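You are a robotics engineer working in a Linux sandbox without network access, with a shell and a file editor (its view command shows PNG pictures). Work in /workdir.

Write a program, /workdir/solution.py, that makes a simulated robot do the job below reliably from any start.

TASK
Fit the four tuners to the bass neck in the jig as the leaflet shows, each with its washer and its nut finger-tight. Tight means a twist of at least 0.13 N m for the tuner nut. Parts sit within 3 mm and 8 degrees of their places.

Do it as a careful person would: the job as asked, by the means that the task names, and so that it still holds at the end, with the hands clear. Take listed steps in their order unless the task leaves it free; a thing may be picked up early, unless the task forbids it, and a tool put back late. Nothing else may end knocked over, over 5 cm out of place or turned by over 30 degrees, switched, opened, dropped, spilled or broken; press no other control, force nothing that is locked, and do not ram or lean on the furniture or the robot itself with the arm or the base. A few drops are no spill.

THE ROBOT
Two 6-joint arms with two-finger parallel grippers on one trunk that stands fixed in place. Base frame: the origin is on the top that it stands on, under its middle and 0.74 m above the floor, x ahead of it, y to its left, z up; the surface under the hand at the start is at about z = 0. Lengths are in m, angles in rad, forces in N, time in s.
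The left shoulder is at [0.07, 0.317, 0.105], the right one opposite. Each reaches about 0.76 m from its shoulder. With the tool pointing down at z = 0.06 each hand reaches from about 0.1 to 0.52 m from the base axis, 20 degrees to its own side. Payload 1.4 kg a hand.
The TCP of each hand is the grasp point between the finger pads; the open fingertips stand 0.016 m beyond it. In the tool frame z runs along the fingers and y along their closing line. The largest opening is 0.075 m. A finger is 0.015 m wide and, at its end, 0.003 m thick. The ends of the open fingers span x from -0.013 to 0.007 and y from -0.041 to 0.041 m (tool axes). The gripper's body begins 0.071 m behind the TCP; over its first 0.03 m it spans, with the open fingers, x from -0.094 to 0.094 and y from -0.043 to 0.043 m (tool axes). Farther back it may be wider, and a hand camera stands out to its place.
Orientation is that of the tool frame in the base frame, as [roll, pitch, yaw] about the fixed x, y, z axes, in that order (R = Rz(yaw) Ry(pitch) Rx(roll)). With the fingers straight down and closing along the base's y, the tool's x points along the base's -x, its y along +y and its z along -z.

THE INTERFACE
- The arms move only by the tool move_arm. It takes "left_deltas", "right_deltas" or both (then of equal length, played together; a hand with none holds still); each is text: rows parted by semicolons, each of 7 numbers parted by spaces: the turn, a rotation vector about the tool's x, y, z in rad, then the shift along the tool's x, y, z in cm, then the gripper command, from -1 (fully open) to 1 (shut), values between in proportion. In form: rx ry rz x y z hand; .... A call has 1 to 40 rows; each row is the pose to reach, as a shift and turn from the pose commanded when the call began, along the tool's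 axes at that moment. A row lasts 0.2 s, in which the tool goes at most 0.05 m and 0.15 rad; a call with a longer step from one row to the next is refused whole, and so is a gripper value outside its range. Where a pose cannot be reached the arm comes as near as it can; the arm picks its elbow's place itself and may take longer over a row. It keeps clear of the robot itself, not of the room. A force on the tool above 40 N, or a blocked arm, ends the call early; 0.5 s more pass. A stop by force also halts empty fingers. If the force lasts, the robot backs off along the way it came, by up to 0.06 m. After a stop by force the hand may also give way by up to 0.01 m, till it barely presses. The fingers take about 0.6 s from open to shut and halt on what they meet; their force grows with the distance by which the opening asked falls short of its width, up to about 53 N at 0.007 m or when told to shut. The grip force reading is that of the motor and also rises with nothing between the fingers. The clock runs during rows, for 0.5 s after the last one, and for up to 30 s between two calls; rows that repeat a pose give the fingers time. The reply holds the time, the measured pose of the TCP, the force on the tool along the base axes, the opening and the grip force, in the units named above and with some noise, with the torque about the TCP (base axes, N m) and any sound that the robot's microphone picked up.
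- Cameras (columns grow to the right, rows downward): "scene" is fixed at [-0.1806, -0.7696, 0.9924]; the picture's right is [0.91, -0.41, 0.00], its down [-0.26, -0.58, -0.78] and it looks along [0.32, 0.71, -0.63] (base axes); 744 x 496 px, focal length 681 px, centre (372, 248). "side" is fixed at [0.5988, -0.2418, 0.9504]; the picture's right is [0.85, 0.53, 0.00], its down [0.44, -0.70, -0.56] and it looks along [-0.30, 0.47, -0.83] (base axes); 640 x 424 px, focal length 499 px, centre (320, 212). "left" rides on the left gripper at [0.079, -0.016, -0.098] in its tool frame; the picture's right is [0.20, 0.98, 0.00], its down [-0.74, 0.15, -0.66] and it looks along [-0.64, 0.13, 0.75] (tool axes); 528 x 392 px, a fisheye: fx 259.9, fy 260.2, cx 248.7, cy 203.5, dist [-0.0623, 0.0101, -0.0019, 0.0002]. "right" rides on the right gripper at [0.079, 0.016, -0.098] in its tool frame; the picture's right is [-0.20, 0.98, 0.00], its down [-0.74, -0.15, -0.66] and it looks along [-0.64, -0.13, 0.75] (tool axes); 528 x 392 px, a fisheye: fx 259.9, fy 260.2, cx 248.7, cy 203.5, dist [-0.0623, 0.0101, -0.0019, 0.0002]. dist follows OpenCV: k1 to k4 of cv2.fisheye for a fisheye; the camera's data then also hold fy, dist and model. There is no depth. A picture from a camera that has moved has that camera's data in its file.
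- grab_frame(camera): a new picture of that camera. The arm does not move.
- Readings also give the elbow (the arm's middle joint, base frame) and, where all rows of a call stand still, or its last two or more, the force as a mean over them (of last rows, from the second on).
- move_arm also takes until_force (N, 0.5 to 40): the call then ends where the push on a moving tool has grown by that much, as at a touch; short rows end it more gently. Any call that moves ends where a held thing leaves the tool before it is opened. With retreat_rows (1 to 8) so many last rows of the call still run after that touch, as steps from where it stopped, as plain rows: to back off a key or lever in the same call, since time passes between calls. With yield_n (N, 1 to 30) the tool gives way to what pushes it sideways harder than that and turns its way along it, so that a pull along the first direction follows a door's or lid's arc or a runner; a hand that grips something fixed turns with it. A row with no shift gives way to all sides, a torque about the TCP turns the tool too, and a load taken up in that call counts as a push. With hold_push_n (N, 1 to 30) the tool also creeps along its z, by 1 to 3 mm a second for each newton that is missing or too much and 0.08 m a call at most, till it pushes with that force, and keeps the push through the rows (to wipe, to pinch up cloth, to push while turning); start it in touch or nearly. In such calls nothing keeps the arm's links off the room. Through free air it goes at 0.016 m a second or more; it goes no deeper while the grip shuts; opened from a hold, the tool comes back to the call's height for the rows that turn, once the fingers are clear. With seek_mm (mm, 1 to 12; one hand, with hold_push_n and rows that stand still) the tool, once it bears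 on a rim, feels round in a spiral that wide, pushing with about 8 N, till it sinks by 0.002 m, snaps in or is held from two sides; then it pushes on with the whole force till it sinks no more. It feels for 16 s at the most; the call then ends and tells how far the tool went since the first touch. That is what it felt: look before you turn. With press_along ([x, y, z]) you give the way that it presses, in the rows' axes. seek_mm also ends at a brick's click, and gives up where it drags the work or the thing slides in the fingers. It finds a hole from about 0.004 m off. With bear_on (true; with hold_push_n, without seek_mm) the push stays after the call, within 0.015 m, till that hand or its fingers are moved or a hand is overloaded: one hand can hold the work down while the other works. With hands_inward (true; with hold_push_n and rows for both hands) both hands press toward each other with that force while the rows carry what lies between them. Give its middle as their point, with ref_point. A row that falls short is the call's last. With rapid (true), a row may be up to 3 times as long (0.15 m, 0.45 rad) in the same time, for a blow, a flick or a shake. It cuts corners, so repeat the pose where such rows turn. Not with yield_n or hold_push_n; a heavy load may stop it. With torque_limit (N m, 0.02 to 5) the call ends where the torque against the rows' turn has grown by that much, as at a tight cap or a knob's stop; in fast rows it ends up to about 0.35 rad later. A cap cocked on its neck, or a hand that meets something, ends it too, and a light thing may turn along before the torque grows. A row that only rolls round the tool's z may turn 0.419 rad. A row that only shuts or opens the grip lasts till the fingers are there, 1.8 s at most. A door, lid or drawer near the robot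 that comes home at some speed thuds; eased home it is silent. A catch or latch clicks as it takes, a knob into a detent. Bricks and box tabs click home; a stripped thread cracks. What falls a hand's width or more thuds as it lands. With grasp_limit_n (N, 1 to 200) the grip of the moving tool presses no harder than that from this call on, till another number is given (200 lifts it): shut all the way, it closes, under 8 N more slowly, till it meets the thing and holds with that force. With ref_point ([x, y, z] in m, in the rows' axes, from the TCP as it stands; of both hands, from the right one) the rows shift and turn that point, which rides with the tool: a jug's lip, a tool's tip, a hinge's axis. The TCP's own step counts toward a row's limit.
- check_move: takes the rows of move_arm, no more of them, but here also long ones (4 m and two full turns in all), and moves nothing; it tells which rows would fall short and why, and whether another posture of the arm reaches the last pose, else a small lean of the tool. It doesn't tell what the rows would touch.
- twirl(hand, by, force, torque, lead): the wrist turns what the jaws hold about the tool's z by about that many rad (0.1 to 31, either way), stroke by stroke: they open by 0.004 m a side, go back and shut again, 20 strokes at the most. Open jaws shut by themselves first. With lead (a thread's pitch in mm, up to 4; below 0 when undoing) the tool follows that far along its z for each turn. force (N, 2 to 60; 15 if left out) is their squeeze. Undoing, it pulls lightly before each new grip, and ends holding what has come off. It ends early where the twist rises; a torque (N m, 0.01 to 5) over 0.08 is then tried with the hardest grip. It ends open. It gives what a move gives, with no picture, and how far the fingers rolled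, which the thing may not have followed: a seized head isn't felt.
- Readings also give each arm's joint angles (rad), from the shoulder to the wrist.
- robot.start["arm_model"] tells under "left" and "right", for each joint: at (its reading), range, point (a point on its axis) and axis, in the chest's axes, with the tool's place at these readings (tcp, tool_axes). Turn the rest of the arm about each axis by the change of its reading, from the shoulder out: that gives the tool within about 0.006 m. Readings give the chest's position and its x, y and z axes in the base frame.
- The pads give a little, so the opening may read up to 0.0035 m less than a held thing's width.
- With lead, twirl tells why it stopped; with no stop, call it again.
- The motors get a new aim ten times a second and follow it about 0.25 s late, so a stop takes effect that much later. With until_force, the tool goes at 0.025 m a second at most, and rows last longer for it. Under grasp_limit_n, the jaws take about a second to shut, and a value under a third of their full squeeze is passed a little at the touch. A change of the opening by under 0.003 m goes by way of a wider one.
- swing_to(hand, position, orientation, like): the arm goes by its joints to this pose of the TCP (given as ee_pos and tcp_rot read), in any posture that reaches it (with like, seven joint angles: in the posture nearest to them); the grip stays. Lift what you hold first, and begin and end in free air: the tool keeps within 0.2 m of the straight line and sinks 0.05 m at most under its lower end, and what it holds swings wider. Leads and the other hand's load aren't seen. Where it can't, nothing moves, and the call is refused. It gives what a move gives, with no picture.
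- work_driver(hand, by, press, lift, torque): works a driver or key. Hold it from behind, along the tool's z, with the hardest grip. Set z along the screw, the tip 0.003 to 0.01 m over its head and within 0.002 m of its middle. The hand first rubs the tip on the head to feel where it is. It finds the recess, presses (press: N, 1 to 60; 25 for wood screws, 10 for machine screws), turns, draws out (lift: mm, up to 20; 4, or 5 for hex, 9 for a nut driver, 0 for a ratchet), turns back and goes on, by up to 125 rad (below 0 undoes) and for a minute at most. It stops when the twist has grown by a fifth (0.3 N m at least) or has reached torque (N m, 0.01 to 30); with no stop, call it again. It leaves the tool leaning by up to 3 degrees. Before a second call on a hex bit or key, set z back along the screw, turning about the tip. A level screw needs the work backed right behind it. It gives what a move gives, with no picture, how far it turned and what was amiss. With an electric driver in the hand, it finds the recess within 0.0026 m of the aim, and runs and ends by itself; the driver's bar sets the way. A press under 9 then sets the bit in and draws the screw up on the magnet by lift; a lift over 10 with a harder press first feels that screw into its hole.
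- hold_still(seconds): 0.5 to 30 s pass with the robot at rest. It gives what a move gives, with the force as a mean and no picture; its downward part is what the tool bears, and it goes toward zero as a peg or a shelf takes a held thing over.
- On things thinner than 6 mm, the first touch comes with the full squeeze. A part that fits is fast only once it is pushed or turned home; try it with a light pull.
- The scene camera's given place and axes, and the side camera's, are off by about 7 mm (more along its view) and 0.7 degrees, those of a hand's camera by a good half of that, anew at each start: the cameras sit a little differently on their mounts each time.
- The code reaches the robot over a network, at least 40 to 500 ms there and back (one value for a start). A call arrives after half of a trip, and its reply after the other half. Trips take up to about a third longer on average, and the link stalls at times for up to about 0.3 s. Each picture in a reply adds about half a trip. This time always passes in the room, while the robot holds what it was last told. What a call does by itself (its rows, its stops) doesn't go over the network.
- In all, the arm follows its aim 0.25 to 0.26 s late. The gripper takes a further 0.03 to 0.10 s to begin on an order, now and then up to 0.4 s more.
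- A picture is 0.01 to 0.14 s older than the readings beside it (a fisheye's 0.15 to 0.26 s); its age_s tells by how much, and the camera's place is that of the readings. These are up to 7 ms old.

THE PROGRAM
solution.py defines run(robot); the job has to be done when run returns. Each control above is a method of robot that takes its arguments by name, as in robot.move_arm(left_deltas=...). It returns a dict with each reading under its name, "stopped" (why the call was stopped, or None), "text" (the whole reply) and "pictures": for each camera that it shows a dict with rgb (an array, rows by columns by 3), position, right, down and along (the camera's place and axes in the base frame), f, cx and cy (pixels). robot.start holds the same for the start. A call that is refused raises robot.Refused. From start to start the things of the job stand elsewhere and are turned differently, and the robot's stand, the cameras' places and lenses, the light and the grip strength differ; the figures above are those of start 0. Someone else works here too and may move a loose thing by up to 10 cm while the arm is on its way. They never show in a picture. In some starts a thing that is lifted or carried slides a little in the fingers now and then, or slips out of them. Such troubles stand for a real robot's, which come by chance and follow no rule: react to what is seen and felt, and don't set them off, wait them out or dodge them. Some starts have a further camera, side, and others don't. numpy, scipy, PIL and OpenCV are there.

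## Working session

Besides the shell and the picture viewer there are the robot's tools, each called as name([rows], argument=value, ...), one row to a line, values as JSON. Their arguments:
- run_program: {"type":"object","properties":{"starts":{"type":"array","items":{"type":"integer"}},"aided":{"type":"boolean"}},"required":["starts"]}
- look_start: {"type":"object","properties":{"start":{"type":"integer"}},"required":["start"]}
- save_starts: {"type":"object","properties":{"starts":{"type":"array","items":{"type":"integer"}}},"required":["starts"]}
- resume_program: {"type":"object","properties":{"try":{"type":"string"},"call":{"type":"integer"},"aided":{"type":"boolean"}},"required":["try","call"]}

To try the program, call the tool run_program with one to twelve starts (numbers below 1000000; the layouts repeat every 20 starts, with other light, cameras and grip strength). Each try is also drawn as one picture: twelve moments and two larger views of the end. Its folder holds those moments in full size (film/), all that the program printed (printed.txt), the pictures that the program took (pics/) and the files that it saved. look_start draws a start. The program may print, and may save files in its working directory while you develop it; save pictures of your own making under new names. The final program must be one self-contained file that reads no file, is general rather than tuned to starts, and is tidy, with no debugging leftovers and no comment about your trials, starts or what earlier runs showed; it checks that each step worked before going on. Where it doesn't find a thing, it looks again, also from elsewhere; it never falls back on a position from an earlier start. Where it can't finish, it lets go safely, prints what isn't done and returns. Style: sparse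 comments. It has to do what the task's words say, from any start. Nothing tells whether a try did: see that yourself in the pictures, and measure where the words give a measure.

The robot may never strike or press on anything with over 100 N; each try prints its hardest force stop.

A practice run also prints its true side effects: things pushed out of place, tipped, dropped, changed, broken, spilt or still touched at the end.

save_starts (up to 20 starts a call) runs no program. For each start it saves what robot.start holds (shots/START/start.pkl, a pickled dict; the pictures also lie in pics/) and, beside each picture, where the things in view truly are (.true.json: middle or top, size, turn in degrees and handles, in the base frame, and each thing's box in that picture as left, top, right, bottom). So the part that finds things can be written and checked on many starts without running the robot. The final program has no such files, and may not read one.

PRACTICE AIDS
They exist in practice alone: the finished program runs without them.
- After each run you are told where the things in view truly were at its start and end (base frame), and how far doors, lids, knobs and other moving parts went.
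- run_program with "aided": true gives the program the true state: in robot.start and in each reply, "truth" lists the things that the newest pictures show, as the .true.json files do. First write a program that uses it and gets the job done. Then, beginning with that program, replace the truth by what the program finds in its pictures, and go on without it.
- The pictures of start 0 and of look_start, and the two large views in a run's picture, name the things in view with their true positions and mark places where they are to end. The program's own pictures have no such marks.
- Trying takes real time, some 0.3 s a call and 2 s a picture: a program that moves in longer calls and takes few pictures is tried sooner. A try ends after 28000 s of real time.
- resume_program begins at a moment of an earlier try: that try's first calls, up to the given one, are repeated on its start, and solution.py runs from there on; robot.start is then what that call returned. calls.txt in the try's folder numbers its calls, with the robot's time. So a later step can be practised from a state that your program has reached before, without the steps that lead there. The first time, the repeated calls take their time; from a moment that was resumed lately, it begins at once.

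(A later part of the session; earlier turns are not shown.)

```bash
cd /workdir; sed -n 1,40p src/b_wparts.py; sed -n 105,160p src/b_wparts.py; cat src/c_estimate.py src/d_arm.py
```

```text
# ---------------------------------------------------------------- the small parts (mm)
# A part's origin is the middle of its underside; a tuner's is under its post, with x along the key.

def upward(corners, z, hole=0., cell=3.5):
    """Points spread over a level face: place, normal, area."""
    corners = np.array(corners, np.float32)
    grid = np.mgrid[-60:60:cell, -60:60:cell].reshape(2, -1).T
    return np.array([(x * MM, y * MM, z * MM, 0, 0, 1, cell ** 2) for x, y in grid
                     if cv2.pointPolygonTest(corners, (x, y), True) > .8 and np.hypot(x, y) > hole])


def band(r, n, z, normal, area, phase=0.):
    return np.c_[ring(r, n, z, phase) * MM, np.broadcast_to(normal, (n, 3)), np.full(n, area / n)]


def polygon(r, n):
    return ring(r, n)[:, :2]


class Loose:
    spread, stuck, rake_height = (.003, .003, 1e-5, 1e-5, 1e-5, .1), False, .001
    rakes = np.vstack([ring(r, 24) for r in (.008, .014, .02, .026)])


class Tuner(Loose):
    name, width, height, grip, leeway, weight = 'tuner', .0135, .054, .021, .003, .9
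    turns, slides = np.arange(0, 360, 10) * DEG, np.arange(0, .031, .005)
    housing = box(-12.2, 12.2, -16.8, 12.5)
    paddle = np.array([(32, -17.1), (44.3, -25), (53.1, -19), (53.1, -3), (44.3, 3), (32, -4.9)])
    solids = [prism(housing, 0, 11), prism(np.r_[paddle[1:5], [(12, -8.4), (12, -13.6)]], 2, 9.5),
              prism(polygon(7.3, 8), 11, 54)]
    shape = np.r_[outline(housing, 10.5, 9, METAL, (-1, .05)),
                  outline(box(-11.8, 11.8, -16.4, 12.1), 10.5, 9, METAL, (.25, 1), weight=.4),
                  outline(paddle, 9.3, (5, 4, 5, 4, 5, 0), METAL, (-1, .05), trim=.15),
                  outline(paddle, 9.3, (5, 4, 5, 4, 5, 0), METAL, (.25, 1), trim=.15, weight=.4),
                  circle(0, 0, 53.4, 4.7, 12, METAL, (-1, 0))]
    faces = np.r_[upward(housing, 10.5, 8), upward(paddle, 9.3), upward(box(13, 32, -13.6, -8.4), 8)]
    gleam, guesses = 200, [[flat(0, 0, 0, yaw) @ flat(-.0425, .011) for yaw in np.arange(0, 360, 7.5) * DEG]]


    views = [view for view in views if norm(view.eye - p) < .4 and view.eye[2] - p[2] > .55 * norm(view.eye - p)
             and view.sees(p + ring(.012, 8)).mean() > .8]
    return sorted(views, key=lambda view: norm(view.eye - p) ** 2 / (view.eye[2] - p[2]))[:count]


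def glints(views, cell=.002):
    """Places where a patch of bright metal stands alone, the clearest first."""
    total = count = 0
    for view in views:
        metal, known = (layer.astype(np.float32) for layer in view.plan(view.metal, AREA, .011, cell))
        inner, outer = (cv2.GaussianBlur(metal * known, (0, 0), r / cell) for r in (.007, .016))
        total, count = total + (inner - outer) * known, count + known
    mean = (total / np.maximum(count, 1)).astype(np.float32)
    i, j = np.nonzero((mean > .07) & (mean == cv2.dilate(mean, np.ones((9, 9)))))
    return np.c_[AREA[0] + i * cell, AREA[2] + j * cell, 0 * i + .011][np.argsort(-mean[i, j])]


def vanished(views, part):
    points = at(part.T, part.kind.faces[:, :3])
    return any(sample(view.table, view.project(points)).mean() > .85 for view in nearest(views, part.middle, 1))


def agrees(views, part, spread, reaches=(4, 3, 2, 2), lit=True):
    """Moves a part onto its edges. Returns the pose and how well edges and bright faces bear it out."""
    if part.kind is Tuner:
        views = [view.without([at(part.T, prism(polygon(6, 8), 11, 46) * MM)]) for view in views]
    T, agreement = fit(views, part.kind.shape, part.T, spread, reaches)
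    gain, total = shine(views, part.kind, T[None])
    return T, agreement * (not lit or gain[0] > .3 * total[0] > 0)


def recognise(views, spot, kind, z):
    """The part of this kind that best explains a glint, lying on the level z; None if none does."""
    merit, found = 0, None
    for guesses in kind.guesses:
        poses = flat(*spot[:2], z) @ np.array(guesses)
        for step, reach in ((.003, .009), (.001, .002)):
            shifts = np.mgrid[-reach:reach + 1e-6:step, -reach:reach + 1e-6:step].reshape(2, -1).T
            poses = np.repeat(poses, len(shifts), 0)
            poses[:, :2, 3] += np.tile(shifts, (len(poses) // len(shifts), 1))
            gain = shine(views, kind, poses)[0]
            poses = poses[np.argsort(-gain)[:12]]
        if gain.max() > kind.gleam:
            part = Part(kind, poses[0])
            part.T, agreement = agrees(views, part, kind.spread)
            part.merit = np.sqrt(gain.max()) * agreement
            if kind is LeaningNut and tilt_of(part.T) < .25:
                continue
            if agreement > .5 and part.merit > merit and not vanished(views, part):
                merit, found = part.merit, part
    return found
# ---------------------------------------------------------------- where hands and large things truly are

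class Landmark:
    def __init__(self, slots):
        self.slots, self.origin, self.shape = slots, None, None


class Estimate:
    """Kalman filter over both arms' errors and the poses of the neck and the peg board.

    The jig stays where it was first seen; the robot's stand takes up that first error.
    """

    def __init__(self):
        self.x = np.zeros(78)
        self.cov = np.diag(np.r_[SPREAD, SPREAD, np.full(18, MM)] ** 2)
        stand = np.zeros((78, 3))
        for first, side in ((6, 1), (36, -1)):
            stand[[first, first + 1, first + 5]] = [[.015, 0, .07 * (.3 * side - .1)], [0, .015, -.013], [0, 0, .07]]
        self.cov += stand @ stand.T
        self.random = np.random.default_rng(0)
        self.marks = {name: Landmark(slice(60 + 6 * i, 66 + 6 * i)) for i, name in enumerate(('jig', 'neck', 'board'))}

    def pose(self, name):
        mark = self.marks[name]
        return nudged(mark.origin, self.x[mark.slots])

    def place(self, name, T, shape, spread=(.006, .006, 1e-5, 1e-5, 1e-5, .04)):
        mark = self.marks[name]
        mark.origin, mark.shape = T, shape
        self.x[mark.slots] = self.cov[mark.slots] = self.cov[:, mark.slots] = 0
        self.cov[mark.slots, mark.slots] = np.diag(np.square(spread))

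    def moved(self, arm, travel):
        keep = np.exp(-travel / .05)
        i = np.arange(78)[arm.slots][DRIFT]
        self.x[i] *= keep
        self.cov[i] *= keep[:, None]
        self.cov[:, i] *= keep
        self.cov[i, i] += (1 - keep ** 2) * SPREAD[DRIFT] ** 2

    def update(self, arm, view, fingers=False, seed=None):
        """Fits the camera to the edges in view and returns the names of the things that agreed with it.

        `seed` is where the jig seems to be, if that is far from where it is.
        """
        before, info = self.x.copy(), np.linalg.inv(self.cov)
        frames = arm.frames(before[arm.slots])
        nearby = [arm.frames(before[arm.slots] + step) for step in np.eye(30) * 1e-6]
        d_tool, d_camera = (np.array([gap(near[k], frames[k]) for near in nearby]).T * 1e6 for k in (0, 1))
        shapes = {name: mark.shape for name, mark in self.marks.items() if mark.shape is not None}
        if fingers:
            shapes = {'fingers': finger_shape(arm.width)}

        def compare(name, reach, pairs=None):
            tool, view.T = arm.frames(self.x[arm.slots])
            T, shape = tool if fingers else self.pose(name), shapes[name]
            X, normal, hit, weight = pairs or view.edges(shape[(shape[:, 12] != FINE) | (reach < 4)], T, reach, not fingers)
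            miss, slope = view.misses(X, normal, hit)
            J = np.zeros((len(X), 78))
            J[:, arm.slots] = -levers(X, slope, view.T) @ d_camera
            if fingers:
                J[:, arm.slots] += levers(X, slope, T) @ d_tool
            else:
                J[:, self.marks[name].slots] = levers(X, slope, T)
            return miss, J, weight

        def descend(start, reaches):
            self.x = start.copy()
            for turn in range(12):
                A, b, agreement = info.copy(), info @ (before - self.x), {}
                for name, reach in reaches.items():
                    reach = max(2.5, reach * .8 ** turn)
                    miss, J, weight = compare(name, reach)
                    w = trust(miss, weight, reach)
                    A, b, agreement[name] = A + J.T @ (J * w[:, None]), b - J.T @ (w * miss), share(miss, weight)
                self.x += np.linalg.solve(A, b)
                if max(reaches.values()) * .8 ** turn < 1.6:
                    break
            worst, support = min(agreement, key=agreement.get), sum(map(np.prod, agreement.values()))
            if agreement[worst][0] > .5:
                enough = fingers or support > 6 * max(reaches.values()) - 12
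                return (support, self.x, A, set(reaches)) if enough else nothing
            rest = {name: reach for name, reach in reaches.items() if name != worst}
            return descend(start, rest) if rest else nothing

        result = nothing = (0, before, info, set())
        reaches, view.T, start = {}, frames[1], before
        if seed is not None:
            corners = np.repeat(prism(JIG_HEAD, 0, 16) * MM, 2, 0)
            pairs = at(self.pose('jig'), corners), np.tile(np.eye(2), (8, 1)), view.project(at(seed, corners)), None
            miss, J, _ = compare('jig', 0, pairs)
            self.x = start = before - np.linalg.solve(info + J.T @ J / 9, J.T @ miss / 9)
        for name in shapes:
            J = compare(name, 2)[1]
            if len(J) > 8:
                reaches[name] = np.clip(3.5 * np.sqrt(np.median(((J @ self.cov) * J).sum(1))), 3, 18 if fingers else 12)
        for attempt in range(12 if reaches else 0):
            offset = 2 * self.random.multivariate_normal(np.zeros(78), self.cov, method='cholesky') if attempt else 0
            result = max(result, descend(start + offset, reaches), key=lambda result: result[0])
            if len(result[3]) == len(reaches) or (result[3] and max(reaches.values()) < 4):
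                break
        self.x, self.cov = result[1], np.linalg.inv(result[2])
        view.T = arm.frames(self.x[arm.slots])[1]
        view.missed = set(reaches) - result[3]
        return result[3]
# ---------------------------------------------------------------- moving an arm

FRICTION = np.array([5, 10, 8, 6, 5, 6.5]) * MM
STIFFNESS = np.array([80, 80, 80, 30, 30, 30.])
DROOP = np.array([0, 2, 1.5, 0, 0, 0]) * MM
SHAKE = np.array([5, 10, -10, 9, 3, 8]) * MM
OPEN, SPARE, TIP = .075, .012, np.array([0, 0, .016])


class Stopped(Trouble):
    """The robot ended a move early."""


def paced(side, way, pace):
    """Rows of joint aims along the waypoints, easing in and out."""
    dense = np.vstack([np.linspace(a, b, 8, endpoint=False) for a, b in zip(way, way[1:])] + [way[-1]])
    poses = [forward(side, q) for q in dense]
    steps = np.array([gap(B, A) for A, B in zip(poses, poses[1:])])
    clock = np.r_[0, np.cumsum(np.maximum(norm(steps[:, :3]) / .04, norm(steps[:, 3:]) / .13) + 1e-9)] / pace
    n = int(clock[-1]) + 3
    speed = np.minimum(np.minimum(np.arange(1, n + 1), np.arange(n, 0, -1)), 2.5)
    times = np.cumsum(speed) / speed.sum() * clock[-1]
    return list(np.array([np.interp(times, clock, joint) for joint in dense.T]).T)


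class Arm:
    def __init__(self, job, name):
        self.job, self.name = job, name
        self.side = 1 if name == 'right' else -1
        self.slots = slice(0, 30) if name == 'right' else slice(30, 60)
        self.q = None
        self.note(job.robot.start)
        self.aim, self.opening, self.home = self.q.copy(), OPEN, self.reading[:3, 3] - root(self.side)
        self.offsets, self.adrift = [], False
        self.carry(None)

    def carry(self, part, hold=None):
        self.part, self.hold, self.droop = part, hold, DROOP

    def note(self, reply):
        self.reading = frame(reply[self.name + '_ee_pos'],
                             Rotation.from_euler('xyz', reply[self.name + '_tcp_rot']).as_rotvec())
        q, self.q = self.q, backward(self.side, self.reading)
        if q is not None:
            self.job.estimate.moved(self, np.maximum(abs(self.q - q) - .002, 0))
        self.width = reply[self.name + '_width']
        self.force = np.array(reply.get(self.name + '_mean force', reply[self.name + '_force']))
        self.twist = reply[self.name + '_torque'][2]

    def frames(self, error):
        tool = true_tool(self.side, self.q, self.aim - self.q, error)
        return tool, tool @ frame(error[:3], error[3:6]) @ camera_mount(self.side)

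    @property
    def tool(self):
        return self.frames(self.job.estimate.x[self.slots])[0]

    @property
    def foot(self):
        return root(self.side) + self.job.estimate.x[self.slots][BASE][:3]

    def reach(self, points):
        return norm((points - self.foot)[..., :2])

    def joints(self, T):
        """The joint readings at which the tool truly stands at T."""
        aim = T
        for _ in range(3):
            true = true_tool(self.side, backward(self.side, aim), np.zeros(6), self.job.estimate.x[self.slots])
            aim = nudged(aim, gap(T, true))
        return backward(self.side, aim)

    def leaned(self, T, margin=.05):
        """T, leaned outward as far as the wrist needs."""
        out = T[:3, 3] - self.foot
        axis = np.array([out[1], -out[0], 0]) / norm(out[:2])
        for lean in np.arange(0, 1, .04):
            leaning = nudged(T, np.r_[0, 0, 0, axis * lean])
            if room(self.joints(leaning)) > margin:
                return leaning
        raise Trouble('a place is out of reach')

    def outward(self, p):
        return np.arctan2(*(p - self.foot)[1::-1])

    def aim_for(self, q, push=0):
        """The aim at which the joints rest at q while the tool bears its load and pushes with this force."""
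        T, force = forward(self.side, q), push + UP * (self.part.kind.weight if self.part else 0)
        rates = np.array([forward(self.side, q + step)[:3, 3] - T[:3, 3] for step in np.eye(6) * 1e-6]) * 1e6
        return q - self.droop + rates @ force / STIFFNESS

    def play(self, path, **options):
        for first in range(0, len(path), 40):
            rows, base = path[first:first + 40], inv(forward(self.side, self.aim))
            steps = [gap(base @ forward(self.side, q), np.eye(4)) for q in rows]
            text = ';'.join(' '.join(f'{x:.5f}' for x in (*s[3:], *100 * s[:3], 1 - 2 * self.opening / OPEN))
                            for s in steps)
            reply = self.job.call('move_arm', **{self.name + '_deltas': text}, **options)
            self.aim = rows[-1]
            if reply['stopped'] or 'out of reach' in reply['text']:
                self.aim, self.adrift = self.q.copy(), True
                log(reply['text'].split('\n')[-1], reply['stopped'], self.force)
                raise Stopped(f"the {self.name} arm stopped: {reply['stopped'] or 'out of reach'}")
        return reply

    def anchor(self):
        """Sets the robot's own aim anew, which an early stop has left uncertain."""
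        if self.adrift:
            T, self.adrift = forward(self.side, self.aim), False
            self.job.call('swing_to', hand=self.name, position=T[:3, 3].tolist(), like=np.insert(self.q, 2, 0).tolist(),
                          orientation=Rotation.from_matrix(T[:3, :3]).as_euler('xyz').tolist())

    def grip(self, opening):
        self.opening = opening
        self.play([self.aim])

    def follow(self, *legs, pace=1., push=0, **options):
        """Goes through the poses of each leg; the aims lead the joints by their friction."""
        q, path = self.q, [self.aim]
        for poses in legs:
            way = [q] + [self.joints(T) for T in poses]
            if min(map(room, way[1:])) < min(room(q), 0) - .02:
                raise Trouble('a place is out of reach')
            if abs(way[-1] - q).max() > .002 or np.any(push):
                aims = [self.aim_for(b, push) + FRICTION * np.tanh((b - a) / .004) for a, b in zip(way, way[1:])]
                path += paced(self.side, path[-1:] + aims, pace)
            q = way[-1]
        self.play(path[1:] + path[-1:], **options)

    def straight(self, T, start=None):
        start = self.tool if start is None else start
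        twist = gap(T, start)
        n = int(max(norm(twist[:3]) / .015, norm(twist[3:]) / .05)) + 1
        return [nudged(start, twist * (i + 1) / n) for i in range(n)]

    def line(self, T, pace=.4, push=0):
        self.follow(self.straight(T), pace=pace, push=push)

    def miss(self, T, point=TIP):
        return at(self.tool, point) - at(T, point)

    def shake(self, aim, size=1., rows=12):
        """A fading tremble about an aim, which frees the joints from their friction."""
        tremble = [aim + SHAKE * size * s * (-1) ** i for i, s in enumerate(np.linspace(2, .3, rows))]
        self.play(paced(self.side, [self.aim, aim], .4)[1:-1] + tremble + [aim] * 2)

    def settle(self, T, within=.001, point=TIP, tries=3):
        for _ in range(tries):
            goal = self.joints(T)
            self.shake(self.aim_for(goal))
            self.droop = self.droop + .4 * np.clip(self.q - goal, -.01, .01)
            log(' settle', self.miss(T, point) / MM, self.droop / MM)
            if norm(self.miss(T, point) * [1, 1, .6]) < within:
                return
        self.adrift |= norm(self.miss(T, point)) > .003

    def take(self, picture):
        view = View(picture)
        seen = view.T @ inv(camera_mount(self.side))
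        self.offsets.append(self.reading[:3, 3] - seen[:3, 3])
        self.q = backward(self.side, frame(np.median(self.offsets, 0)) @ seen)
        view.T = self.frames(self.job.estimate.x[self.slots])[1]
        return view

    @property
    def holds(self):
        return self.part is not None and self.width > .45 * self.part.kind.width

    def hull(self, T):
        """The outermost points of the hand, its camera and the wrist."""
        wrist = at(T, -TCP)
        corners = at(T, [(-.094, -.043, -.071), (-.094, .043, -.071), (0, -.06, -.07), (0, .06, -.07), (.11, 0, -.09)])
        return np.r_[corners, at(flat(*wrist, self.outward(wrist)), [(.085, -.03, 0), (.085, .03, 0)])]

    def cramped(self, T):
        """Whether the hand would come too near the arm's own foot or the trunk."""
        camera, trunk = at(T, (.079, 0, -.098)), (self.job.right.foot + self.job.left.foot) / 2 - (.06, 0, 0)
        return (self.reach(at(T, -TCP)) < .148 or (self.reach(camera) < .095 and camera[2] < .2)
                or (T[2, 3] < .08 and norm((self.hull(T) - trunk)[:, :2]).min() < .085))

    def solids(self):
        return [at(self.tool, solid) for solid in hand_solids(self.width)]
```

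```bash
cd /workdir; cat src/e_bench.py; sed -n 1,95p src/f_hands.py; sed -n 160,180p src/f_hands.py
```

```text
# ---------------------------------------------------------------- the bench

SOLIDS = {'jig': [prism(JIG_HEAD, 0, 16), prism(JIG_BAR, 0, 10), prism(CRADLE, 0, 42)],
          'board': [prism(BOARD, 0, 8)] + [prism(polygon(6.5, 8) + (s * u, v), 8, 20 if s > 0 else 16)
                                             for u, v in PEGS for s in (1, -1)],
          'neck': [prism(HEAD, 0, 14), prism([(-21, 80), (21, 80), (28, 454), (-28, 454)], 0, 31)]}


CELL = .004


def footprint(solid):
    return cv2.convexHull(solid[:, :2].astype(np.float32))


def inside(solid, p, margin=0.):
    return cv2.pointPolygonTest(footprint(solid), (float(p[0]), float(p[1])), True) > -margin


def cells(points):
    return (np.asarray(points)[..., 1::-1] - (AREA[2], AREA[0])) / CELL


class Bench:
    """The robot's two arms and what they have seen."""

    def __init__(self, robot):
        self.robot, self.estimate = robot, Estimate()
        self.arms = self.right, self.left = Arm(self, 'right'), Arm(self, 'left')
        self.parts, self.ground, self.neck_on = [], False, False
        self.hints, self.glints, self.surveys, self.searched, self.fickle = [], [], 0, None, 0

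    def call(self, name, **arguments):
        try:
            reply = getattr(self.robot, name)(**arguments)
        except self.robot.Refused as refusal:
            raise Trouble(f'a move was refused: {refusal}') from None
        for arm in self.arms:
            arm.note(reply)
            if arm.part:
                arm.part.T = arm.tool @ arm.hold
        return reply

    def whim(self):
        """A little chance in each choice, so that what went wrong is not tried the same way again."""
        return self.fickle * self.estimate.random.random()

    def picture(self, arm):
        return arm.take(self.robot.grab_frame(camera=arm.name)['pictures'][arm.name])

    def look(self, arm, view=None, seed=None):
        view = (view or self.picture(arm)).without(arm.solids())
        masked = view.without(self.solids())
        before = arm.tool  # log
        view.agreed = self.estimate.update(arm, masked, seed=seed)
        if not view.agreed and 'jig' in masked.missed and seed is None:
            seed, score = search([view], 'jig', .012)
            if score > .35:
                view.agreed = self.estimate.update(arm, masked, seed=seed)
        view.T, view.missed = masked.T, masked.missed
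        log('look', arm.name, view.agreed, view.missed or '', mm(gap(arm.tool, before)))
        return view

    def fixtures(self, names=tuple(SOLIDS)):
        return [at(self.estimate.pose(name), solid * MM) for name in names for solid in SOLIDS[name]
                if self.estimate.marks[name].origin is not None]

    def floors(self, p, kind):
        """The heights at which a part of this kind may lie near p."""
        jig, board = self.fixtures(['jig']), self.fixtures(['board'])
        if kind is Washer and any(inside(peg, p, .004) for peg in board[1::2]):
            return [WASHER_SEAT]
        if kind is Tuner:
            return [0] + [solid[:, 2].max() for solid in jig[:1] if inside(solid, p, .03)]
        grounds = jig[:2] + board[:1] + self.fixtures(['neck'])[:self.neck_on]
        if kind.stuck:
            return [0] * any(inside(solid, p, .025) or kind is UprightNut for solid in self.fixtures())
        under = max((solid[:, 2].max() for solid in grounds if inside(solid, p, -.005)), default=0)
        return {max(solid[:, 2].max(), under) for solid in grounds if inside(solid, p, .008)} | {under}

    def chart(self, views):
        """Maps how far each place lies inside ground that is neither table nor a known thing."""
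        for view in views:
            table, known = view.plan(view.table, AREA, 0, CELL)
            self.ground = self.ground | ((table > .5) & known)
        ground = self.ground.astype(np.uint8)
        for solid in self.fixtures():
            cv2.fillConvexPoly(ground, cv2.convexHull(cells(solid).round().astype(np.int32)), 1)
        ground = cv2.morphologyEx(ground, cv2.MORPH_CLOSE, cv2.getStructuringElement(cv2.MORPH_ELLIPSE, (11, 11)))
        ground[[0, -1]] = ground[:, [0, -1]] = 0
        self.strange = CELL * (cv2.distanceTransform(1 - ground, cv2.DIST_L2, 5)
                               - cv2.distanceTransform(ground, cv2.DIST_L2, 5))

    def strangeness(self, points):
        return sample(self.strange, np.clip(cells(points), 0, np.array(self.strange.shape[::-1]) - 1)).ravel()

    def solids(self, skip=None):
        return [solid for part in self.parts if part is not skip for solid in part.solids()]

    def admit(self, views, spot, kinds):
        """Adds the part that lies at a spot, if there is one."""
        solids = self.solids()
        if any(inside(solid, spot, .004) for solid in solids):
            return None
        views = [view.without(solids) for view in nearest(views, spot, 3)]
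        found = [recognise(views, spot, kind, z) for kind in kinds for z in self.floors(spot, kind) if views]
        for part in sorted(filter(None, found), key=lambda part: -part.merit):
            taken = solids + self.fixtures(['neck', 'board'] if part.kind is Tuner else ['neck'])[self.neck_on:]
            if not any(inside(a, b.mean(0)) for a in taken for b in part.solids()):
                self.parts.append(part)
                return part

    def discover(self, views):
        """Brings the list of parts up to date, and notes the glints that stay unexplained."""
        self.chart(views)
        views = [view.without(self.fixtures(['neck'])[1:]) for view in views]
        self.parts = [part for part in self.parts if part.post is not None or not vanished(views, part)]
        spots = [p for p in glints(views) if self.strangeness(p[None]) < -.008
                 and all(arm.reach(p) > .085 for arm in self.arms)]
        for u, v in PEGS:
            self.admit(views, at(self.estimate.pose('board'), np.array([u, v, 15]) * MM), [Washer])
        for kinds in ([Tuner], [Washer, Nut, LeaningNut]):
            for spot in spots:
                self.admit(views, spot, kinds)
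        known = self.solids() + self.fixtures(['neck']) + self.fixtures(['jig'])[:1]
        self.glints = sorted((p for p in spots if not any(inside(solid, p, .008) for solid in known)),
                             key=lambda p: not any(inside(solid, p, .02) for solid in self.fixtures()))

    def lose(self, part):
        self.parts.remove(part)
        self.hints.append(part.middle)
        self.searched = None

    def other(self, arm):
        return self.left if arm is self.right else self.right

    def rise(self, arm, p, heading, level=.2):
        """Moves a hand to a place high over everything."""
        arm.anchor()
        start = arm.tool
        arm.follow([arm.leaned(raised(start, max(0, min(level, p[2]) - start[2, 3])))], [arm.leaned(down(p, heading))])

    def park(self, arm):
        p = np.r_[arm.foot[:2] + np.minimum(arm.home[:2], (.27, 1)), .2]
        if norm(arm.tool[:3, 3] - p) > .03:
            self.rise(arm, p, 0)

    def find_jig(self, arm, places):
        """Looks from one place after another until the arm's camera is fitted to the jig."""
        for x, y in places:
            p = np.array([x, y, .17])
            self.rise(arm, p, arm.outward(p) / 2)
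            view = self.picture(arm)
            self.estimate.update(arm, view, fingers=True)
            T, score = search([view.without(arm.solids())], 'jig', .012)
            log(arm.name, 'jig', T[:2, 3] / MM, round(score, 2))
            if score < .35:
                continue
            if self.estimate.marks['jig'].origin is None:
                self.estimate.place('jig', T, jig_shape(), [1e-5] * 6)
            view = self.look(arm, view, seed=T)
            if 'jig' in view.agreed:
                return view
        raise Trouble('the jig is not to be seen')

    def tour(self, arm, places):
        """Pictures from places over the jig; each survey takes them a little elsewhere."""
        arm.opening = .004
        aside, views = .025 * self.surveys % .07 * np.array([np.cos(2 * self.surveys), np.sin(2 * self.surveys), 0]), []
        for u, v, heading in places:
            p = at(self.estimate.pose('jig'), (u, v, .16)) + aside
            p[0] = max(p[0], arm.foot[0] + .14)
            self.rise(arm, p, heading * DEG)
            views.append(self.look(arm))
        return views

    def locate(self, views):
        """Finds the neck and the peg board, unless their places are known."""
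        for name, z, shape in (('neck', .02, neck_shape(True)), ('board', .008, board_shape())):
            if self.estimate.marks[name].shape is None:
                guess, reaches = search(views, name, z)[0], (10, 8, 6, 4, 3, 2, 2)
                T, agreement = fit(views, shape, guess, (.006, .006, 1e-5, 1e-5, 1e-5, .04), reaches)
                spread = .004, .004, 1e-5, 1e-5, 1e-5, .02
                log(name, T[:2, 3] / MM, round(agreement, 2))
                if agreement < .45 and name == 'neck':
                    T, agreement = best(fit(views, shape, raised(guess, z), (.01, .01, .01, .06, .15, .04), reaches)
                                        for z in (.01, .025, .04, .055))
                    spread = .002, .002, .002, .01, .02, .01
                    log(name, 'raised', T[:3, 3] / MM, round(agreement, 2))
                if agreement > .45:
                    self.estimate.place(name, T, shape, spread)

    def survey(self):
        """Both hands look over the whole bench."""
        marks, first = self.estimate.marks, self.ground is False
        self.park(self.left)
        if first:
            self.find_jig(self.right, [(.26, -.1), (.26, 0), (.2, -.2), (.33, -.15)])
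        marks['board'].shape = None
        if not self.neck_on:
            marks['neck'].shape = None
        self.locate(self.tour(self.right, [(0, 0, 0), (.12, .02, 0), (.06, .13, 20)]))
        views = self.tour(self.right, [(-.05, .13, 0), (.1, .11, 10), (.13, -.01, 0), (0, -.03, 0)])
        self.park(self.right)
        if first:
            places = at(self.estimate.pose('jig'), [(0, .12, 0), (.03, .07, 0), (-.04, .1, 0)])
            self.find_jig(self.left, places[:, :2])
        views += self.tour(self.left, [(.08, .22, -20), (-.06, .3, 0), (.09, .37, 0), (-.05, .47, 0), (.12, .5, 0)])
        self.locate(views)
        self.surveys += 1
        if marks['neck'].shape is None or marks['board'].origin is None:
            raise Trouble('the neck or the peg board is not to be seen')
        self.discover(views)

    def wake(self):
        for arm in self.arms:
            self.estimate.update(arm, arm.take(self.robot.start['pictures'][arm.name]), fingers=True)
            arm.follow([arm.leaned(raised(arm.tool, .21 - arm.tool[2, 3]))])
# ---------------------------------------------------------------- picking up and putting down

def hand_points(width):
    """Points on the fingers and the corners of the gripper's body, in the tool frame."""
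    rows = [(x, y, -71) for x in (-94, 0, 94) for y in (-43, 43)]
    for z in np.r_[16, 13:-50:-5]:
        far, thick = np.interp(z, (-54, 13, 16), (-68, -7, -4)), np.interp(z, (-54, -10, 16), (25, 7, 3))
        rows += [(x, s * (width / 2 / MM + t), z) for x in np.linspace(far, 6.5, int((6.5 - far) / 7) + 2)
                 for s in (-1, 1) for t in (0, thick)]
    return np.array(rows) * MM


class Obstacles:
    """Upright prisms around some solids, and the table. Height above them counts fourfold."""

    def __init__(self, solids):
        self.planes = np.zeros((len(solids) + 1, 16, 4)) - [0, 0, 0, 1]
        self.planes[:, -1] = 0, 0, 4, 0
        for planes, solid in zip(self.planes, solids):
            hull = cv2.approxPolyDP(footprint(solid), 3e-4, True)[:15, 0]
            out = (np.roll(hull, -1, 0) - hull)[:, ::-1] * [1, -1]
            out /= norm(out)[:, None]
            planes[:len(hull), :2], planes[:len(hull), 3] = out, -(solid[:, :2] @ out.T).max(0)
            planes[-1, 3] = -4 * solid[:, 2].max()

    def distances(self, points):
        return (self.planes[..., :3] @ points.T + self.planes[..., 3:]).max(1).min(0)

    def clearance(self, points):
        return self.distances(points).min()


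def openness(points, solids):
    """How far places lie from the nearest solid, seen from above."""
    return Obstacles([solid + UP for solid in solids]).distances(points * [1, 1, 0] + UP / 2)


def fingertips(heading, pitch):
    """The tool pose with the fingertips' lowest corner on the level of the origin."""
    return down(UP * .006 * abs(np.sin(pitch)), heading, pitch) @ frame(-TIP)


class Hands(Bench):
    @property
    def fitter(self):
        """The arm that is best placed for the jig's head."""
        return min(self.arms, key=lambda arm: abs(arm.reach(self.estimate.pose('jig')[:3, 3]) - .27))

    def obstacles(self, skip=None):
        return Obstacles(self.fixtures() + self.solids(skip))

    def travel(self, arm, T):
        """Takes a hand over whatever is in the way; a load is carried no higher than it has to be."""
        arm.anchor()
        start, obstacles = arm.tool, self.obstacles(arm.part)
        points = hand_points(arm.opening if arm.part is None else arm.width)
        if arm.part:
            points = np.vstack([points] + [at(inv(start), solid) for solid in arm.part.solids()])
        lowest = max(min(start[2, 3], .13), T[2, 3], 0 if arm.part or apart(start, T) < .02 else .095)
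        for level in np.arange(lowest, max(lowest, .2) + .01, .01):
            over = [arm.leaned(raised(P, max(level - P[2, 3], 0))) for P in (start, T)]
            way = np.linspace(*map(arm.joints, over), 3 + int(apart(start, T) / .02 + norm(gap(start, T)[3:]) / .3))
            tools = (true_tool(arm.side, q, np.zeros(6), self.estimate.x[arm.slots]) for q in way)
            if min(map(room, way)) > .03 and all(obstacles.clearance(at(tool, points) - [0, 0, .008]) > .012 for tool in tools):
                break
        arm.follow(over[:1], over[1:], [T])

    def effort(self, arm, T, points, obstacles, lift):
        """How awkward a tool pose is; infinite if it does not fit or cannot be left upward."""
        q = arm.joints(T)
        slack = min(room(q), room(arm.joints(raised(T, lift))))
        clear = obstacles.clearance(at(T, points)) if slack > .04 and not arm.cramped(T) else 0
        if clear < .0015:
            return np.inf
        return (3 * tilt_of(T) + .2 * q[5] ** 2 + 4 * max(.2 - slack, 0) + 300 * max(.0045 - clear, 0)
                + 30 * max(self.strangeness(arm.hull(T)).max() + .01, 0) + self.whim())

    def grasps(self, arm, part, steepest, askew=False):
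        """The ways to take hold of a part, easiest first: (effort, tool pose)."""
        kind, obstacles = part.kind, self.obstacles(part)
        levels = [(0, kind.grip)] + [(.2, .0005)] * (kind.grip < 0)
        turns = [(0, 0)] + [(.5, a * DEG) for a in (15, 30, 45) if askew and kind is Nut]
        points = np.r_[hand_points(kind.width), hand_points(kind.width + SPARE)]
        found = []
        for (low, z), (off, turn), heading, pitch in product(levels, turns, kind.turns, range(0, steepest + 1, 10)):
            T = part.T @ flat(0, 0, z) @ fingertips(heading + turn, pitch * DEG)
            effort = self.effort(arm, T, points, obstacles, kind.height - kind.grip + .02)
            if effort < np.inf:
                found.append((low + off + effort, T))
        return sorted(found, key=lambda pair: pair[0])

    def stance(self, arm, part, hold, places, lift):
        """The easiest of the places for a part held so: (effort, the part's pose)."""
        obstacles, points = self.obstacles(part), hand_points(part.kind.width + SPARE)
        return min(((self.effort(arm, T @ inv(hold), points, obstacles, lift), T) for T in places),
        arm.carry(None)
        arm.grip(part.kind.width + SPARE)
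        return part

    def withdraw(self, arm, z):
        """Draws the fingertips straight up to a level."""
        if at(arm.tool, TIP)[2] < z:
            arm.line(arm.leaned(raised(arm.tool, z - at(arm.tool, TIP)[2])), .6)

    def pocket(self, post):
        u, v = HOLES[post]
        return self.estimate.pose('jig') @ flat(u * MM, v * MM, POCKET_FLOOR, 0 if u > 0 else np.pi)

    def reserved(self):
        """The room that the neck and its tuners take up in the jig."""
        return ([at(self.estimate.pose('jig'), solid * MM) for solid in SOLIDS['neck']]
                + [solid for post in range(4) for solid in Part(Tuner, self.pocket(post)).solids()])

    def loose(self, kind):
        return sorted((part for part in self.parts if issubclass(part.kind, kind) and part.post is None),
                      key=lambda part: apart(part.T, self.estimate.pose('jig')) + .3 * self.whim())
```

```bash
cd /workdir; cat src/g_job.py
```

```text
# ---------------------------------------------------------------- the job

NECK_SEAT, OVER_POSTS, BALANCE = .024, .088, .198
TURN = 2 * np.pi
NUT_TURNS, NUT_TWIST = 6, .22  # from the top of the thread to the washer; N m beyond the wrist's friction


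class Neck:
    name, width, weight, solids = 'neck', .049, 2.8, SOLIDS['neck']
    stuck = False


class Job(Hands):
    def __init__(self, robot):
        super().__init__(robot)
        self.checked, self.leeway, self.tight = False, .002, set()

    @property
    def jig(self):
        return self.estimate.pose('jig')

    def fitted(self, kind):
        return [part for part in self.parts if part.kind is kind and part.post is not None]

    def open_posts(self, kind):
        return sorted({0, 1, 2, 3} - {part.post for part in self.fitted(kind)})

    def missing(self):
        return [kind for kind in (Tuner, Washer, Nut) if len(self.loose(kind)) < len(self.open_posts(kind))]

    def peer(self, arm, u, v, z):
        """Looks at the jig's head from above."""
        self.park(self.other(arm))
        arm.opening = .004
        self.rise(arm, at(self.jig, (u, v, z)), yaw_of(self.jig))
        return self.look(arm)

    # ------------------------------------------------------------ finding and tidying

    def inspect(self, spots):
        """Looks closely at spots for a washer or nut that is missing."""
        for spot in spots:
            if {Washer, Nut} & set(self.missing()):
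                log('inspect', spot / MM)
                self.admit(self.look_round(spot, .05), spot, [Washer, Nut, LeaningNut, UprightNut])

    def inspect_posts(self):
        """Finds a washer or nut that has come to sit on a post by itself."""
        kind = Washer if self.open_posts(Washer) else Nut
        views = self.look_round(self.jig[:3, 3], .11) if self.neck_on and kind in self.missing() else []
        for post in self.open_posts(kind) if views else ():
            seen = [self.round_post(view, post) for view in views]
            if kind is Washer:
                part = Part(Washer, self.on_post(post, 0)) if self.has_washer(seen, post) else None
            else:
                part = recognise(seen, self.on_post(post, 0)[:3, 3], Nut, self.on_post(post, .007)[2, 3])
            if part and apart(part.T, self.on_post(post, 0)) < .003:
                part.post, part.arm, part.turned = post, self.fitter, 0
                part.heading = yaw_of(inv(self.on_post(post, 0)) @ part.T)
                self.parts.append(part)

    def seek(self):
        """Looks for missing parts: where they were lost, on the posts, at odd glints, and then everywhere."""
        while self.hints and self.missing():
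            hint = self.hints.pop()
            log('seek', hint / MM)
            self.discover(self.look_round(hint, .12))
            self.glints.sort(key=lambda p: norm(p - hint))
        self.inspect_posts()
        self.inspect(self.glints[:4])
        if self.missing():
            self.survey()
            self.inspect(self.glints[:6])
        self.searched = self.undone()

    def awkward(self):
        """The nuts and washers that cannot be picked up, or lie where a tuner or the neck is to go."""
        room, margin = (self.reserved()[2:], .014) if self.open_posts(Tuner) else (self.reserved(), .034)
        return [part for part in self.loose(Nut) + self.loose(Washer)
                if part.stuck or (not self.neck_on and abs(part.T[2, 3] - WASHER_SEAT) > .0005 and part.doubts < 2
                                  and any(inside(solid, part.middle, margin) for solid in room))]

    def tidy(self):
        part = self.awkward()[0]
        if part.stuck or not self.shift(part):
            self.rake(part)
        part.doubts += 1

    # ------------------------------------------------------------ tuners

    def tipped(self, post, side, tip, short, z):
        """A tuner with one inner corner of its housing tipped down, `short` of that corner of its pocket."""
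        corner = np.array([-12.2, 12.5 if side > 0 else -16.8, 0]) * MM
        turn = np.array([-6 * side, -7, 0]) * DEG * tip
        return self.pocket(post) @ frame(corner + [short, -side * short, z], turn) @ frame(-corner)

    def seat_tuner(self):
        """Tips one corner into the pocket, slides it home and lowers the rest."""
        posts, self.checked = self.open_posts(Tuner), False
        arm = self.fetch(Tuner, [self.pocket(post) for post in posts], 10, .03)
        part = arm.part
        efforts = {(post, side): sum(self.stance(arm, part, arm.hold, [T], .03)[0] for T in (
            self.pocket(post), self.tipped(post, side, 1, .0025, .002))) for post in posts for side in (-1, 1)}
        post, side = min(efforts, key=efforts.get)
        for _ in range(3):
            self.travel(arm, self.tipped(post, side, 1, .0025, .025) @ inv(arm.hold))
            if not self.check_hold(arm) and not self.fickle:
                raise Trouble('a tuner sits oddly in the fingers')
            inward, grasp = self.pocket(post)[:3, :3] @ (-1, side, 0), inv(arm.hold)
            arm.settle(self.tipped(post, side, 1, .0025, .007) @ grasp, .0012, arm.hold[:3, 3])
            for tip, short, z, sideways, downward in ((1, .0025, .001, 0, 1.5), (1, -.0007, .001, 2.5, 2),
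                                                      (0, -.0007, 0, 2.5, 3)):
                arm.line(self.tipped(post, side, tip, short, z) @ grasp, .2, sideways * inward - downward * UP)
            arm.shake(arm.aim_for(arm.joints(self.pocket(post) @ grasp), -2 * UP), .6, 8)
            log(' home', post, side, mm(gap(inv(self.pocket(post)) @ part.T, np.eye(4))), arm.force)
            if part.T[2, 3] < POCKET_FLOOR + .0014:
                break
            arm.line(raised(arm.tool, .015), .3)
            side = -side if efforts[post, -side] < np.inf else side
        else:
            raise Trouble('a tuner does not sink into its pocket')
        self.let_go(arm)
        part.T, part.post = self.pocket(post), post
        self.withdraw(arm, .082)

    def check_tuners(self):
        views = [self.peer(self.right, .005, v, .13) for v in (-.06, .05)]
        for part in self.fitted(Tuner):
            seen = [view.without(self.solids(part)) for view in views]
            T, agreement = best(agrees(seen, Part(Tuner, nudged(part.T, np.r_[shift, 0, 0, 0])), Tuner.spread,
                                       (5, 4, 3, 2, 2, 2), False) for shift in np.r_[ring(0, 1), ring(.003, 6)])
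            log(' tuner', part.post, round(agreement, 2), mm(gap(inv(part.T) @ T, np.eye(4))))
            if part.doubts < 2 and (agreement < .25 or apart(T, part.T) > self.leeway):
                part.T, part.post, part.doubts = T, None, part.doubts + 1
        self.checked = not self.open_posts(Tuner)

    # ------------------------------------------------------------ the neck

    def neck_grasp(self, arm):
        """The tool pose on the neck's shaft with which the whole way is easiest."""
        start, goal = self.estimate.pose('neck'), raised(self.jig, NECK_SEAT)
        way = start, raised(start, .055), raised(self.jig, OVER_POSTS), goal
        obstacles, points = Obstacles(self.fixtures(['jig', 'board']) + self.solids()), hand_points(Neck.width + SPARE)
        found = []
        for shift in (0, -.01, .01, -.02, .02):
            for pitch in np.arange(0, 46, 5) * DEG:
                grasp = flat(0, BALANCE + shift, .004) @ fingertips(-np.pi / 2, pitch)
                slack = min(room(arm.joints(T @ grasp)) for T in way)
                if slack > .05 and min(obstacles.clearance(at(T @ grasp, points)) for T in (start, goal)) > .002:
                    found.append((grasp, -2 * pitch - 40 * abs(shift) - 6 * max(.2 - slack, 0) - self.whim()))
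        if not found:
            raise Trouble('there is no way to take hold of the neck')
        log('neck grasp', best(found)[1], best(found)[0][:3, 3] / MM, tilt_of(best(found)[0]) / DEG)
        return best(found)[0]

    def confirm_neck(self, arm):
        view = self.look(arm)
        view = view if 'neck' in view.agreed else self.look(arm)
        shaft = at(self.estimate.pose('neck'), [(u, v, .028) for u in (-.012, .012) for v in np.arange(.12, .24, .005)])
        there = (sample(view.table, view.project(shaft)) * view.sees(shaft)).mean() < .2
        if 'neck' not in view.agreed and (view.agreed or not there):
            self.estimate.marks['neck'].shape = None
            raise Trouble('the neck is no longer where it was')

    def sight_neck(self, eye):
        """Measures how the neck lies in the left hand. Returns how far it has slid."""
        arm, view = self.left, self.picture(eye).without(eye.solids())
        guess, fits = arm.tool @ arm.hold, []
        for slide in (0, .007, .014, .021, -.007):
            fits.append(fit([view], neck_shape(True), raised(guess, -slide), (.005, .005, .01, .05, .03, .03),
                            (10, 8, 6, 4, 3, 2, 2)))
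            if fits[-1][1] > .7:
                break
        T, agreement = best(fits)
        log(' neck', eye.name, round(agreement, 2), mm(gap(T @ flat(0, BALANCE), guess @ flat(0, BALANCE))),
            'on jig', mm(gap(inv(self.jig) @ T, np.eye(4))), arm.force)
        if agreement < .4 or not arm.holds:
            raise Trouble('the neck is not seen in the hand')
        arm.part.T, arm.hold = T, inv(arm.tool) @ T
        return norm(at(T, (0, BALANCE, 0)) - at(guess, (0, BALANCE, 0)))

    def lift_neck(self):
        """Takes the neck at its balance, and again if it slides."""
        arm = self.left
        grasp = self.neck_grasp(arm)
        arm.opening = Neck.width + SPARE
        self.travel(arm, raised(self.estimate.pose('neck') @ grasp, .055))
        self.look(arm)
        arm.line(raised(self.estimate.pose('neck') @ grasp, .04))
        for _ in range(4):
            self.confirm_neck(arm)
            T = self.estimate.pose('neck') @ grasp
            arm.line(raised(T, .008))
            arm.settle(T, .002)
            self.look(arm)
            neck = Part(Neck, self.estimate.pose('neck'))
            hold = inv(arm.tool) @ neck.T
            arm.grip(0)
            log(' grip', arm.width / MM, arm.miss(T) / MM, arm.force)
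            arm.carry(neck, hold)
            arm.line(raised(T, .025), .3)
            if self.sight_neck(arm) < .005:
                return
            arm.line(self.estimate.pose('neck') @ inv(arm.hold), .3)
            self.let_go(arm)
            self.estimate.place('neck', self.estimate.pose('neck'), neck_shape(True), (.003, .003, 1e-5, 1e-5, 1e-5, .02))
            self.withdraw(arm, .045)
        raise Trouble('the neck keeps sliding in the fingers')

    def return_neck(self):
        arm, home = self.left, self.estimate.pose('neck')
        if apart(arm.part.T, home) > .02:
            arm.line(raised(arm.tool, OVER_POSTS - arm.part.T[2, 3]), .25)
            arm.line(self.jig @ flat(.11, 0, OVER_POSTS) @ inv(arm.hold))
            arm.line(raised(home, .055) @ inv(arm.hold))
        arm.line(home @ inv(arm.hold), .3)
        self.let_go(arm)

    def lower_neck(self, level, within, tries):
        """Steers the headstock to a level on the posts, under the eye of the right hand."""
        arm, goal = self.left, raised(self.jig, level)
        log('level', level)
        for _ in range(tries):
            arm.settle(goal @ inv(arm.hold), within, arm.hold[:3, 3], 2)
            self.sight_neck(self.right)
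            if norm(gap(arm.part.T, goal)[:3] * [1, 1, .4]) < within:
                break
        if arm.part.T[2, 3] > level + .006:
            self.leeway *= .7
            for part in self.fitted(Tuner):
                part.doubts = 1
            raise Trouble('the headstock has caught on a tuner')

    def fit_neck(self):
        arm, jig = self.left, self.jig
        self.peer(self.right, .035, -.01, .15)
        self.lift_neck()
        for places in ((raised(arm.part.T, .03), jig @ flat(.11, 0, .055)),
                       (jig @ flat(.11, 0, OVER_POSTS), raised(jig, OVER_POSTS))):
            up, over = (T @ inv(arm.hold) for T in places)
            arm.follow(arm.straight(up), arm.straight(over, up), pace=.4)
            self.sight_neck(arm)
        self.sight_neck(self.right)
        for stage in ((.072, .001, 4), (.06, .002, 1), (.051, .001, 2), (.042, .002, 2), (.032, .002, 2), (.022, .002, 2)):
            self.lower_neck(*stage)
        self.let_go(arm)
        self.estimate.place('neck', raised(jig, NECK_SEAT), neck_shape(False), (.001, .001, .001, .01, .01, .005))
        self.estimate.marks['jig'].shape, self.neck_on = None, True
        self.withdraw(arm, .075)
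        views = [self.peer(self.right, .01, v, .13) for v in (.06, -.05)]
        miss = gap(self.estimate.pose('neck'), raised(jig, NECK_SEAT))
        log(' neck at', mm(miss))
        if not any('neck' in view.agreed for view in views) or norm(miss[:3]) > .0045:
            self.estimate.marks['jig'].shape, self.estimate.marks['neck'].shape = jig_shape(), None
            self.neck_on = self.checked = False
            raise Trouble('the neck does not lie in the jig')

    # ------------------------------------------------------------ washers and nuts

    def on_post(self, post, z, yaw=0.):
        """The pose on a post at a height over the headstock."""
        return self.estimate.pose('neck') @ flat(*np.array(HOLES[post]) * MM, HEAD_TOP + z, yaw)

    def round_post(self, view, post):
        return view.without([at(self.on_post(post, 0), prism(polygon(5.5, 8), 0, 28) * MM)])

    def has_washer(self, views, post):
        face = at(self.on_post(post, 0), ring(.0102, 24, .002))
        bare = np.concatenate([sample(view.wood, view.project(face))[view.sees(face)] for view in views])
        log(' washer', post, len(bare), round(float(bare.mean()), 2) if len(bare) else None)
        return len(bare) > 4 and bare.mean() < .5

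    def thread_on(self, kind, steepest, z, push):
        """Brings a washer or a nut down a free post to a height."""
        post = self.open_posts(kind)[0]
        places = [self.on_post(post, .005, yaw) for yaw in np.arange(0, 360, 15) * DEG]
        arm = self.fetch(kind, places, steepest, .045)
        part = arm.part
        yaw = yaw_of(inv(self.on_post(post, 0)) @ self.stance(arm, part, arm.hold, places, .045)[1])
        self.travel(arm, self.on_post(post, .04, yaw) @ inv(arm.hold))
        self.check_hold(arm)
        grasp, point = inv(arm.hold), arm.hold[:3, 3]
        arm.settle(self.on_post(post, .034, yaw) @ grasp, .0012, point)
        arm.line(self.on_post(post, .016, yaw) @ grasp, .25)
        log(' post', post, mm(gap(part.T, self.on_post(post, .016, yaw))), arm.force)
        arm.settle(self.on_post(post, .013, yaw) @ grasp, .0007, point)
        for harder in (0, 1.5, 3):
            arm.shake(arm.aim_for(arm.joints(self.on_post(post, z, yaw) @ grasp), -(push + harder) * UP))
            log(' down', mm(gap(part.T, self.on_post(post, 0, yaw))), arm.force)
            if arm.holds and part.T[2, 3] < self.on_post(post, z + .003)[2, 3]:
                return arm, part, post
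        raise Trouble(f'a {kind.name} has not gone down its post')

    def fit_washer(self):
        arm, washer, post = self.thread_on(Washer, 10, .005, 0)
        self.let_go(arm)
        self.withdraw(arm, .082)
        washer.T, washer.post = self.on_post(post, 0), post
        if not self.has_washer([self.round_post(self.look(arm), post)], post):
            self.lose(washer)
            raise Trouble('a washer is not seen on its post')

    def start_nut(self):
        arm, nut, post = self.thread_on(Nut, 0, .008, 3)
        arm.carry(None)
        nut.post, nut.arm, nut.turned, nut.heading = post, arm, 0, yaw_of(self.tips(arm, post))

    def tips(self, arm, post):
        """Where the fingertips stand and head, seen from the foot of a post."""
        return inv(self.on_post(post, 0)) @ arm.tool @ frame(TIP) @ FLIP

    def astride(self, post, z, *headings):
        """Upright tool poses round a post, from one heading to another."""
        count = int(np.ptp(headings) / .15) + 1
        return [self.on_post(post, z) @ fingertips(h, 0) for h in np.linspace(headings[-1], headings[0], count, False)][::-1]

    def wrist_span(self, arm, post):
        """The headings between which the hand can turn round a post."""
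        ends = [wrap(arm.outward(self.on_post(post, 0)[:3, 3]) - yaw_of(self.on_post(post, 0)))] * 2
        for i, step in enumerate((-DEG, DEG)):
            while room(arm.joints(self.astride(post, .005, ends[i] + step)[0])) > .07:
                ends[i] += step
        return ends

    def tighten_nut(self):
        """Runs a nut down its thread in long strokes, then creeps on until it resists enough."""
        nut = next(nut for nut in self.fitted(Nut) if nut.post not in self.tight)
        arm, post, sixth, low = nut.arm, nut.post, TURN / 6, .0045
        (last, first), drags, creep = self.wrist_span(arm, post), [.05], 0
        heading = last + (nut.heading - last + 1) % TURN - 1
        if arm.opening > 0:
            self.park(self.other(arm))
            arm.opening, heading = Nut.width + .014, first - (first - heading) % sixth
            self.travel(arm, self.astride(post, .04, heading)[0])
            self.look(arm)
            arm.line(self.astride(post, low, heading)[0])
        while nut.turned < (NUT_TURNS + 4) * TURN:
            if heading < last + 5 * DEG or arm.opening > 0:
                arm.grip(Nut.width + .014)
                start, heading = heading, heading + (first - heading) // sixth * sixth
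                arm.follow(self.astride(post, low, start, heading))
                arm.grip(0)
                if arm.width < Nut.width - .004:
                    self.lose(nut)
                    raise Trouble('a nut is not on its post')
            goal, limit = (heading - 4 * DEG, {}) if creep else (last, {'torque_limit': .15})
            try:
                arm.follow(self.astride(post, max(self.tips(arm, post)[2, 3], low - .001), heading, goal), push=-2 * UP, **limit)
                drags += [] if creep else [arm.twist]
            except Stopped as stop:
                if 'torque' not in str(stop):
                    raise
                goal, creep = last + (yaw_of(self.tips(arm, post)) - last + 1) % TURN - 1, 6
            nut.turned += heading - goal
            heading = nut.heading = goal
            twist = arm.twist - np.median(drags)
            log(' turn', round(nut.turned / TURN, 2), self.tips(arm, post)[:3, 3] / MM, arm.force, arm.twist, round(arm.width / MM, 1))
            if twist > NUT_TWIST and creep:
                break
            creep = 5 if twist > .08 else max(creep - 1, 0)
        arm.grip(Nut.width + .014)
        self.withdraw(arm, .082)
        nut.T = self.on_post(post, Washer.height)
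        if not (NUT_TURNS - 1.5) * TURN < nut.turned < (NUT_TURNS + 4) * TURN:
            raise Trouble('a nut does not run down its thread')
        self.tight.add(post)

    # ------------------------------------------------------------ one step after another

    def undone(self):
        counts = {'tuners to seat': len(self.open_posts(Tuner)), 'neck to fit': int(not self.neck_on),
                  'washers to put on': len(self.open_posts(Washer)), 'nuts to tighten': 4 - len(self.tight)}
        return ', '.join(f'{count} {what}' for what, count in counts.items() if count)

    def next_step(self):
        if self.ground is False or self.estimate.marks['neck'].shape is None:
            return self.survey
        if len(self.fitted(Nut)) > len(self.tight):
            return self.tighten_nut
        if self.missing() and self.searched != self.undone():
            return self.seek
        if self.awkward():
            return self.tidy
        if self.neck_on:
            return self.fit_washer if self.open_posts(Washer) else self.start_nut
        if self.open_posts(Tuner):
            return self.seat_tuner
        return self.fit_neck if self.checked else self.check_tuners

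    def recover(self):
        """Lays down what the hands hold and draws them back."""
        self.searched = None
        for arm in self.arms:
            part = arm.part
            if part and part.kind is Neck:
                self.estimate.marks['neck'].shape, self.checked = None, False
            if arm.holds:
                self.return_neck() if part.kind is Neck else self.put_aside(arm)
            elif part:
                arm.carry(None)
                if part.kind is not Neck:
                    self.lose(part)
            if arm.opening == 0:
                arm.grip(min(arm.width + SPARE, OPEN))
            self.withdraw(arm, .09)

    def work(self):
        steps, troubles, troubled = Counter(), Counter(), False
        while (troubled or self.undone()) and steps[self.undone()] < 40 + 3 * troubled:
            stage = self.undone()
            steps[stage], self.fickle = steps[stage] + 1, min(.4 * troubles[stage], 1.2)
            try:
                step = self.recover if troubled else self.next_step()
                step()
                troubled = False
                mark(self, step.__name__)
                log('parts', *(f'{p.kind.__name__[0]}{(p.middle / MM).round().astype(int)}' for p in self.parts if p.post is None)) if step.__name__ in ('survey', 'seek') else 0  # log
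            except Trouble as trouble:
                print(f'Trouble: {trouble}.')
                troubles[stage], troubled = troubles[stage] + 1, True
        for arm in self.arms:
            try:
                if arm.opening == 0:
                    arm.grip(OPEN)
                self.park(arm)
            except Trouble as trouble:
                print(f'Trouble: {trouble}.')
        print(f'Not done: {self.undone()}.' if self.undone() else 'All four tuners are fitted.')


def run(robot):
    job = Job(robot)
    job.wake()
    job.work()
```

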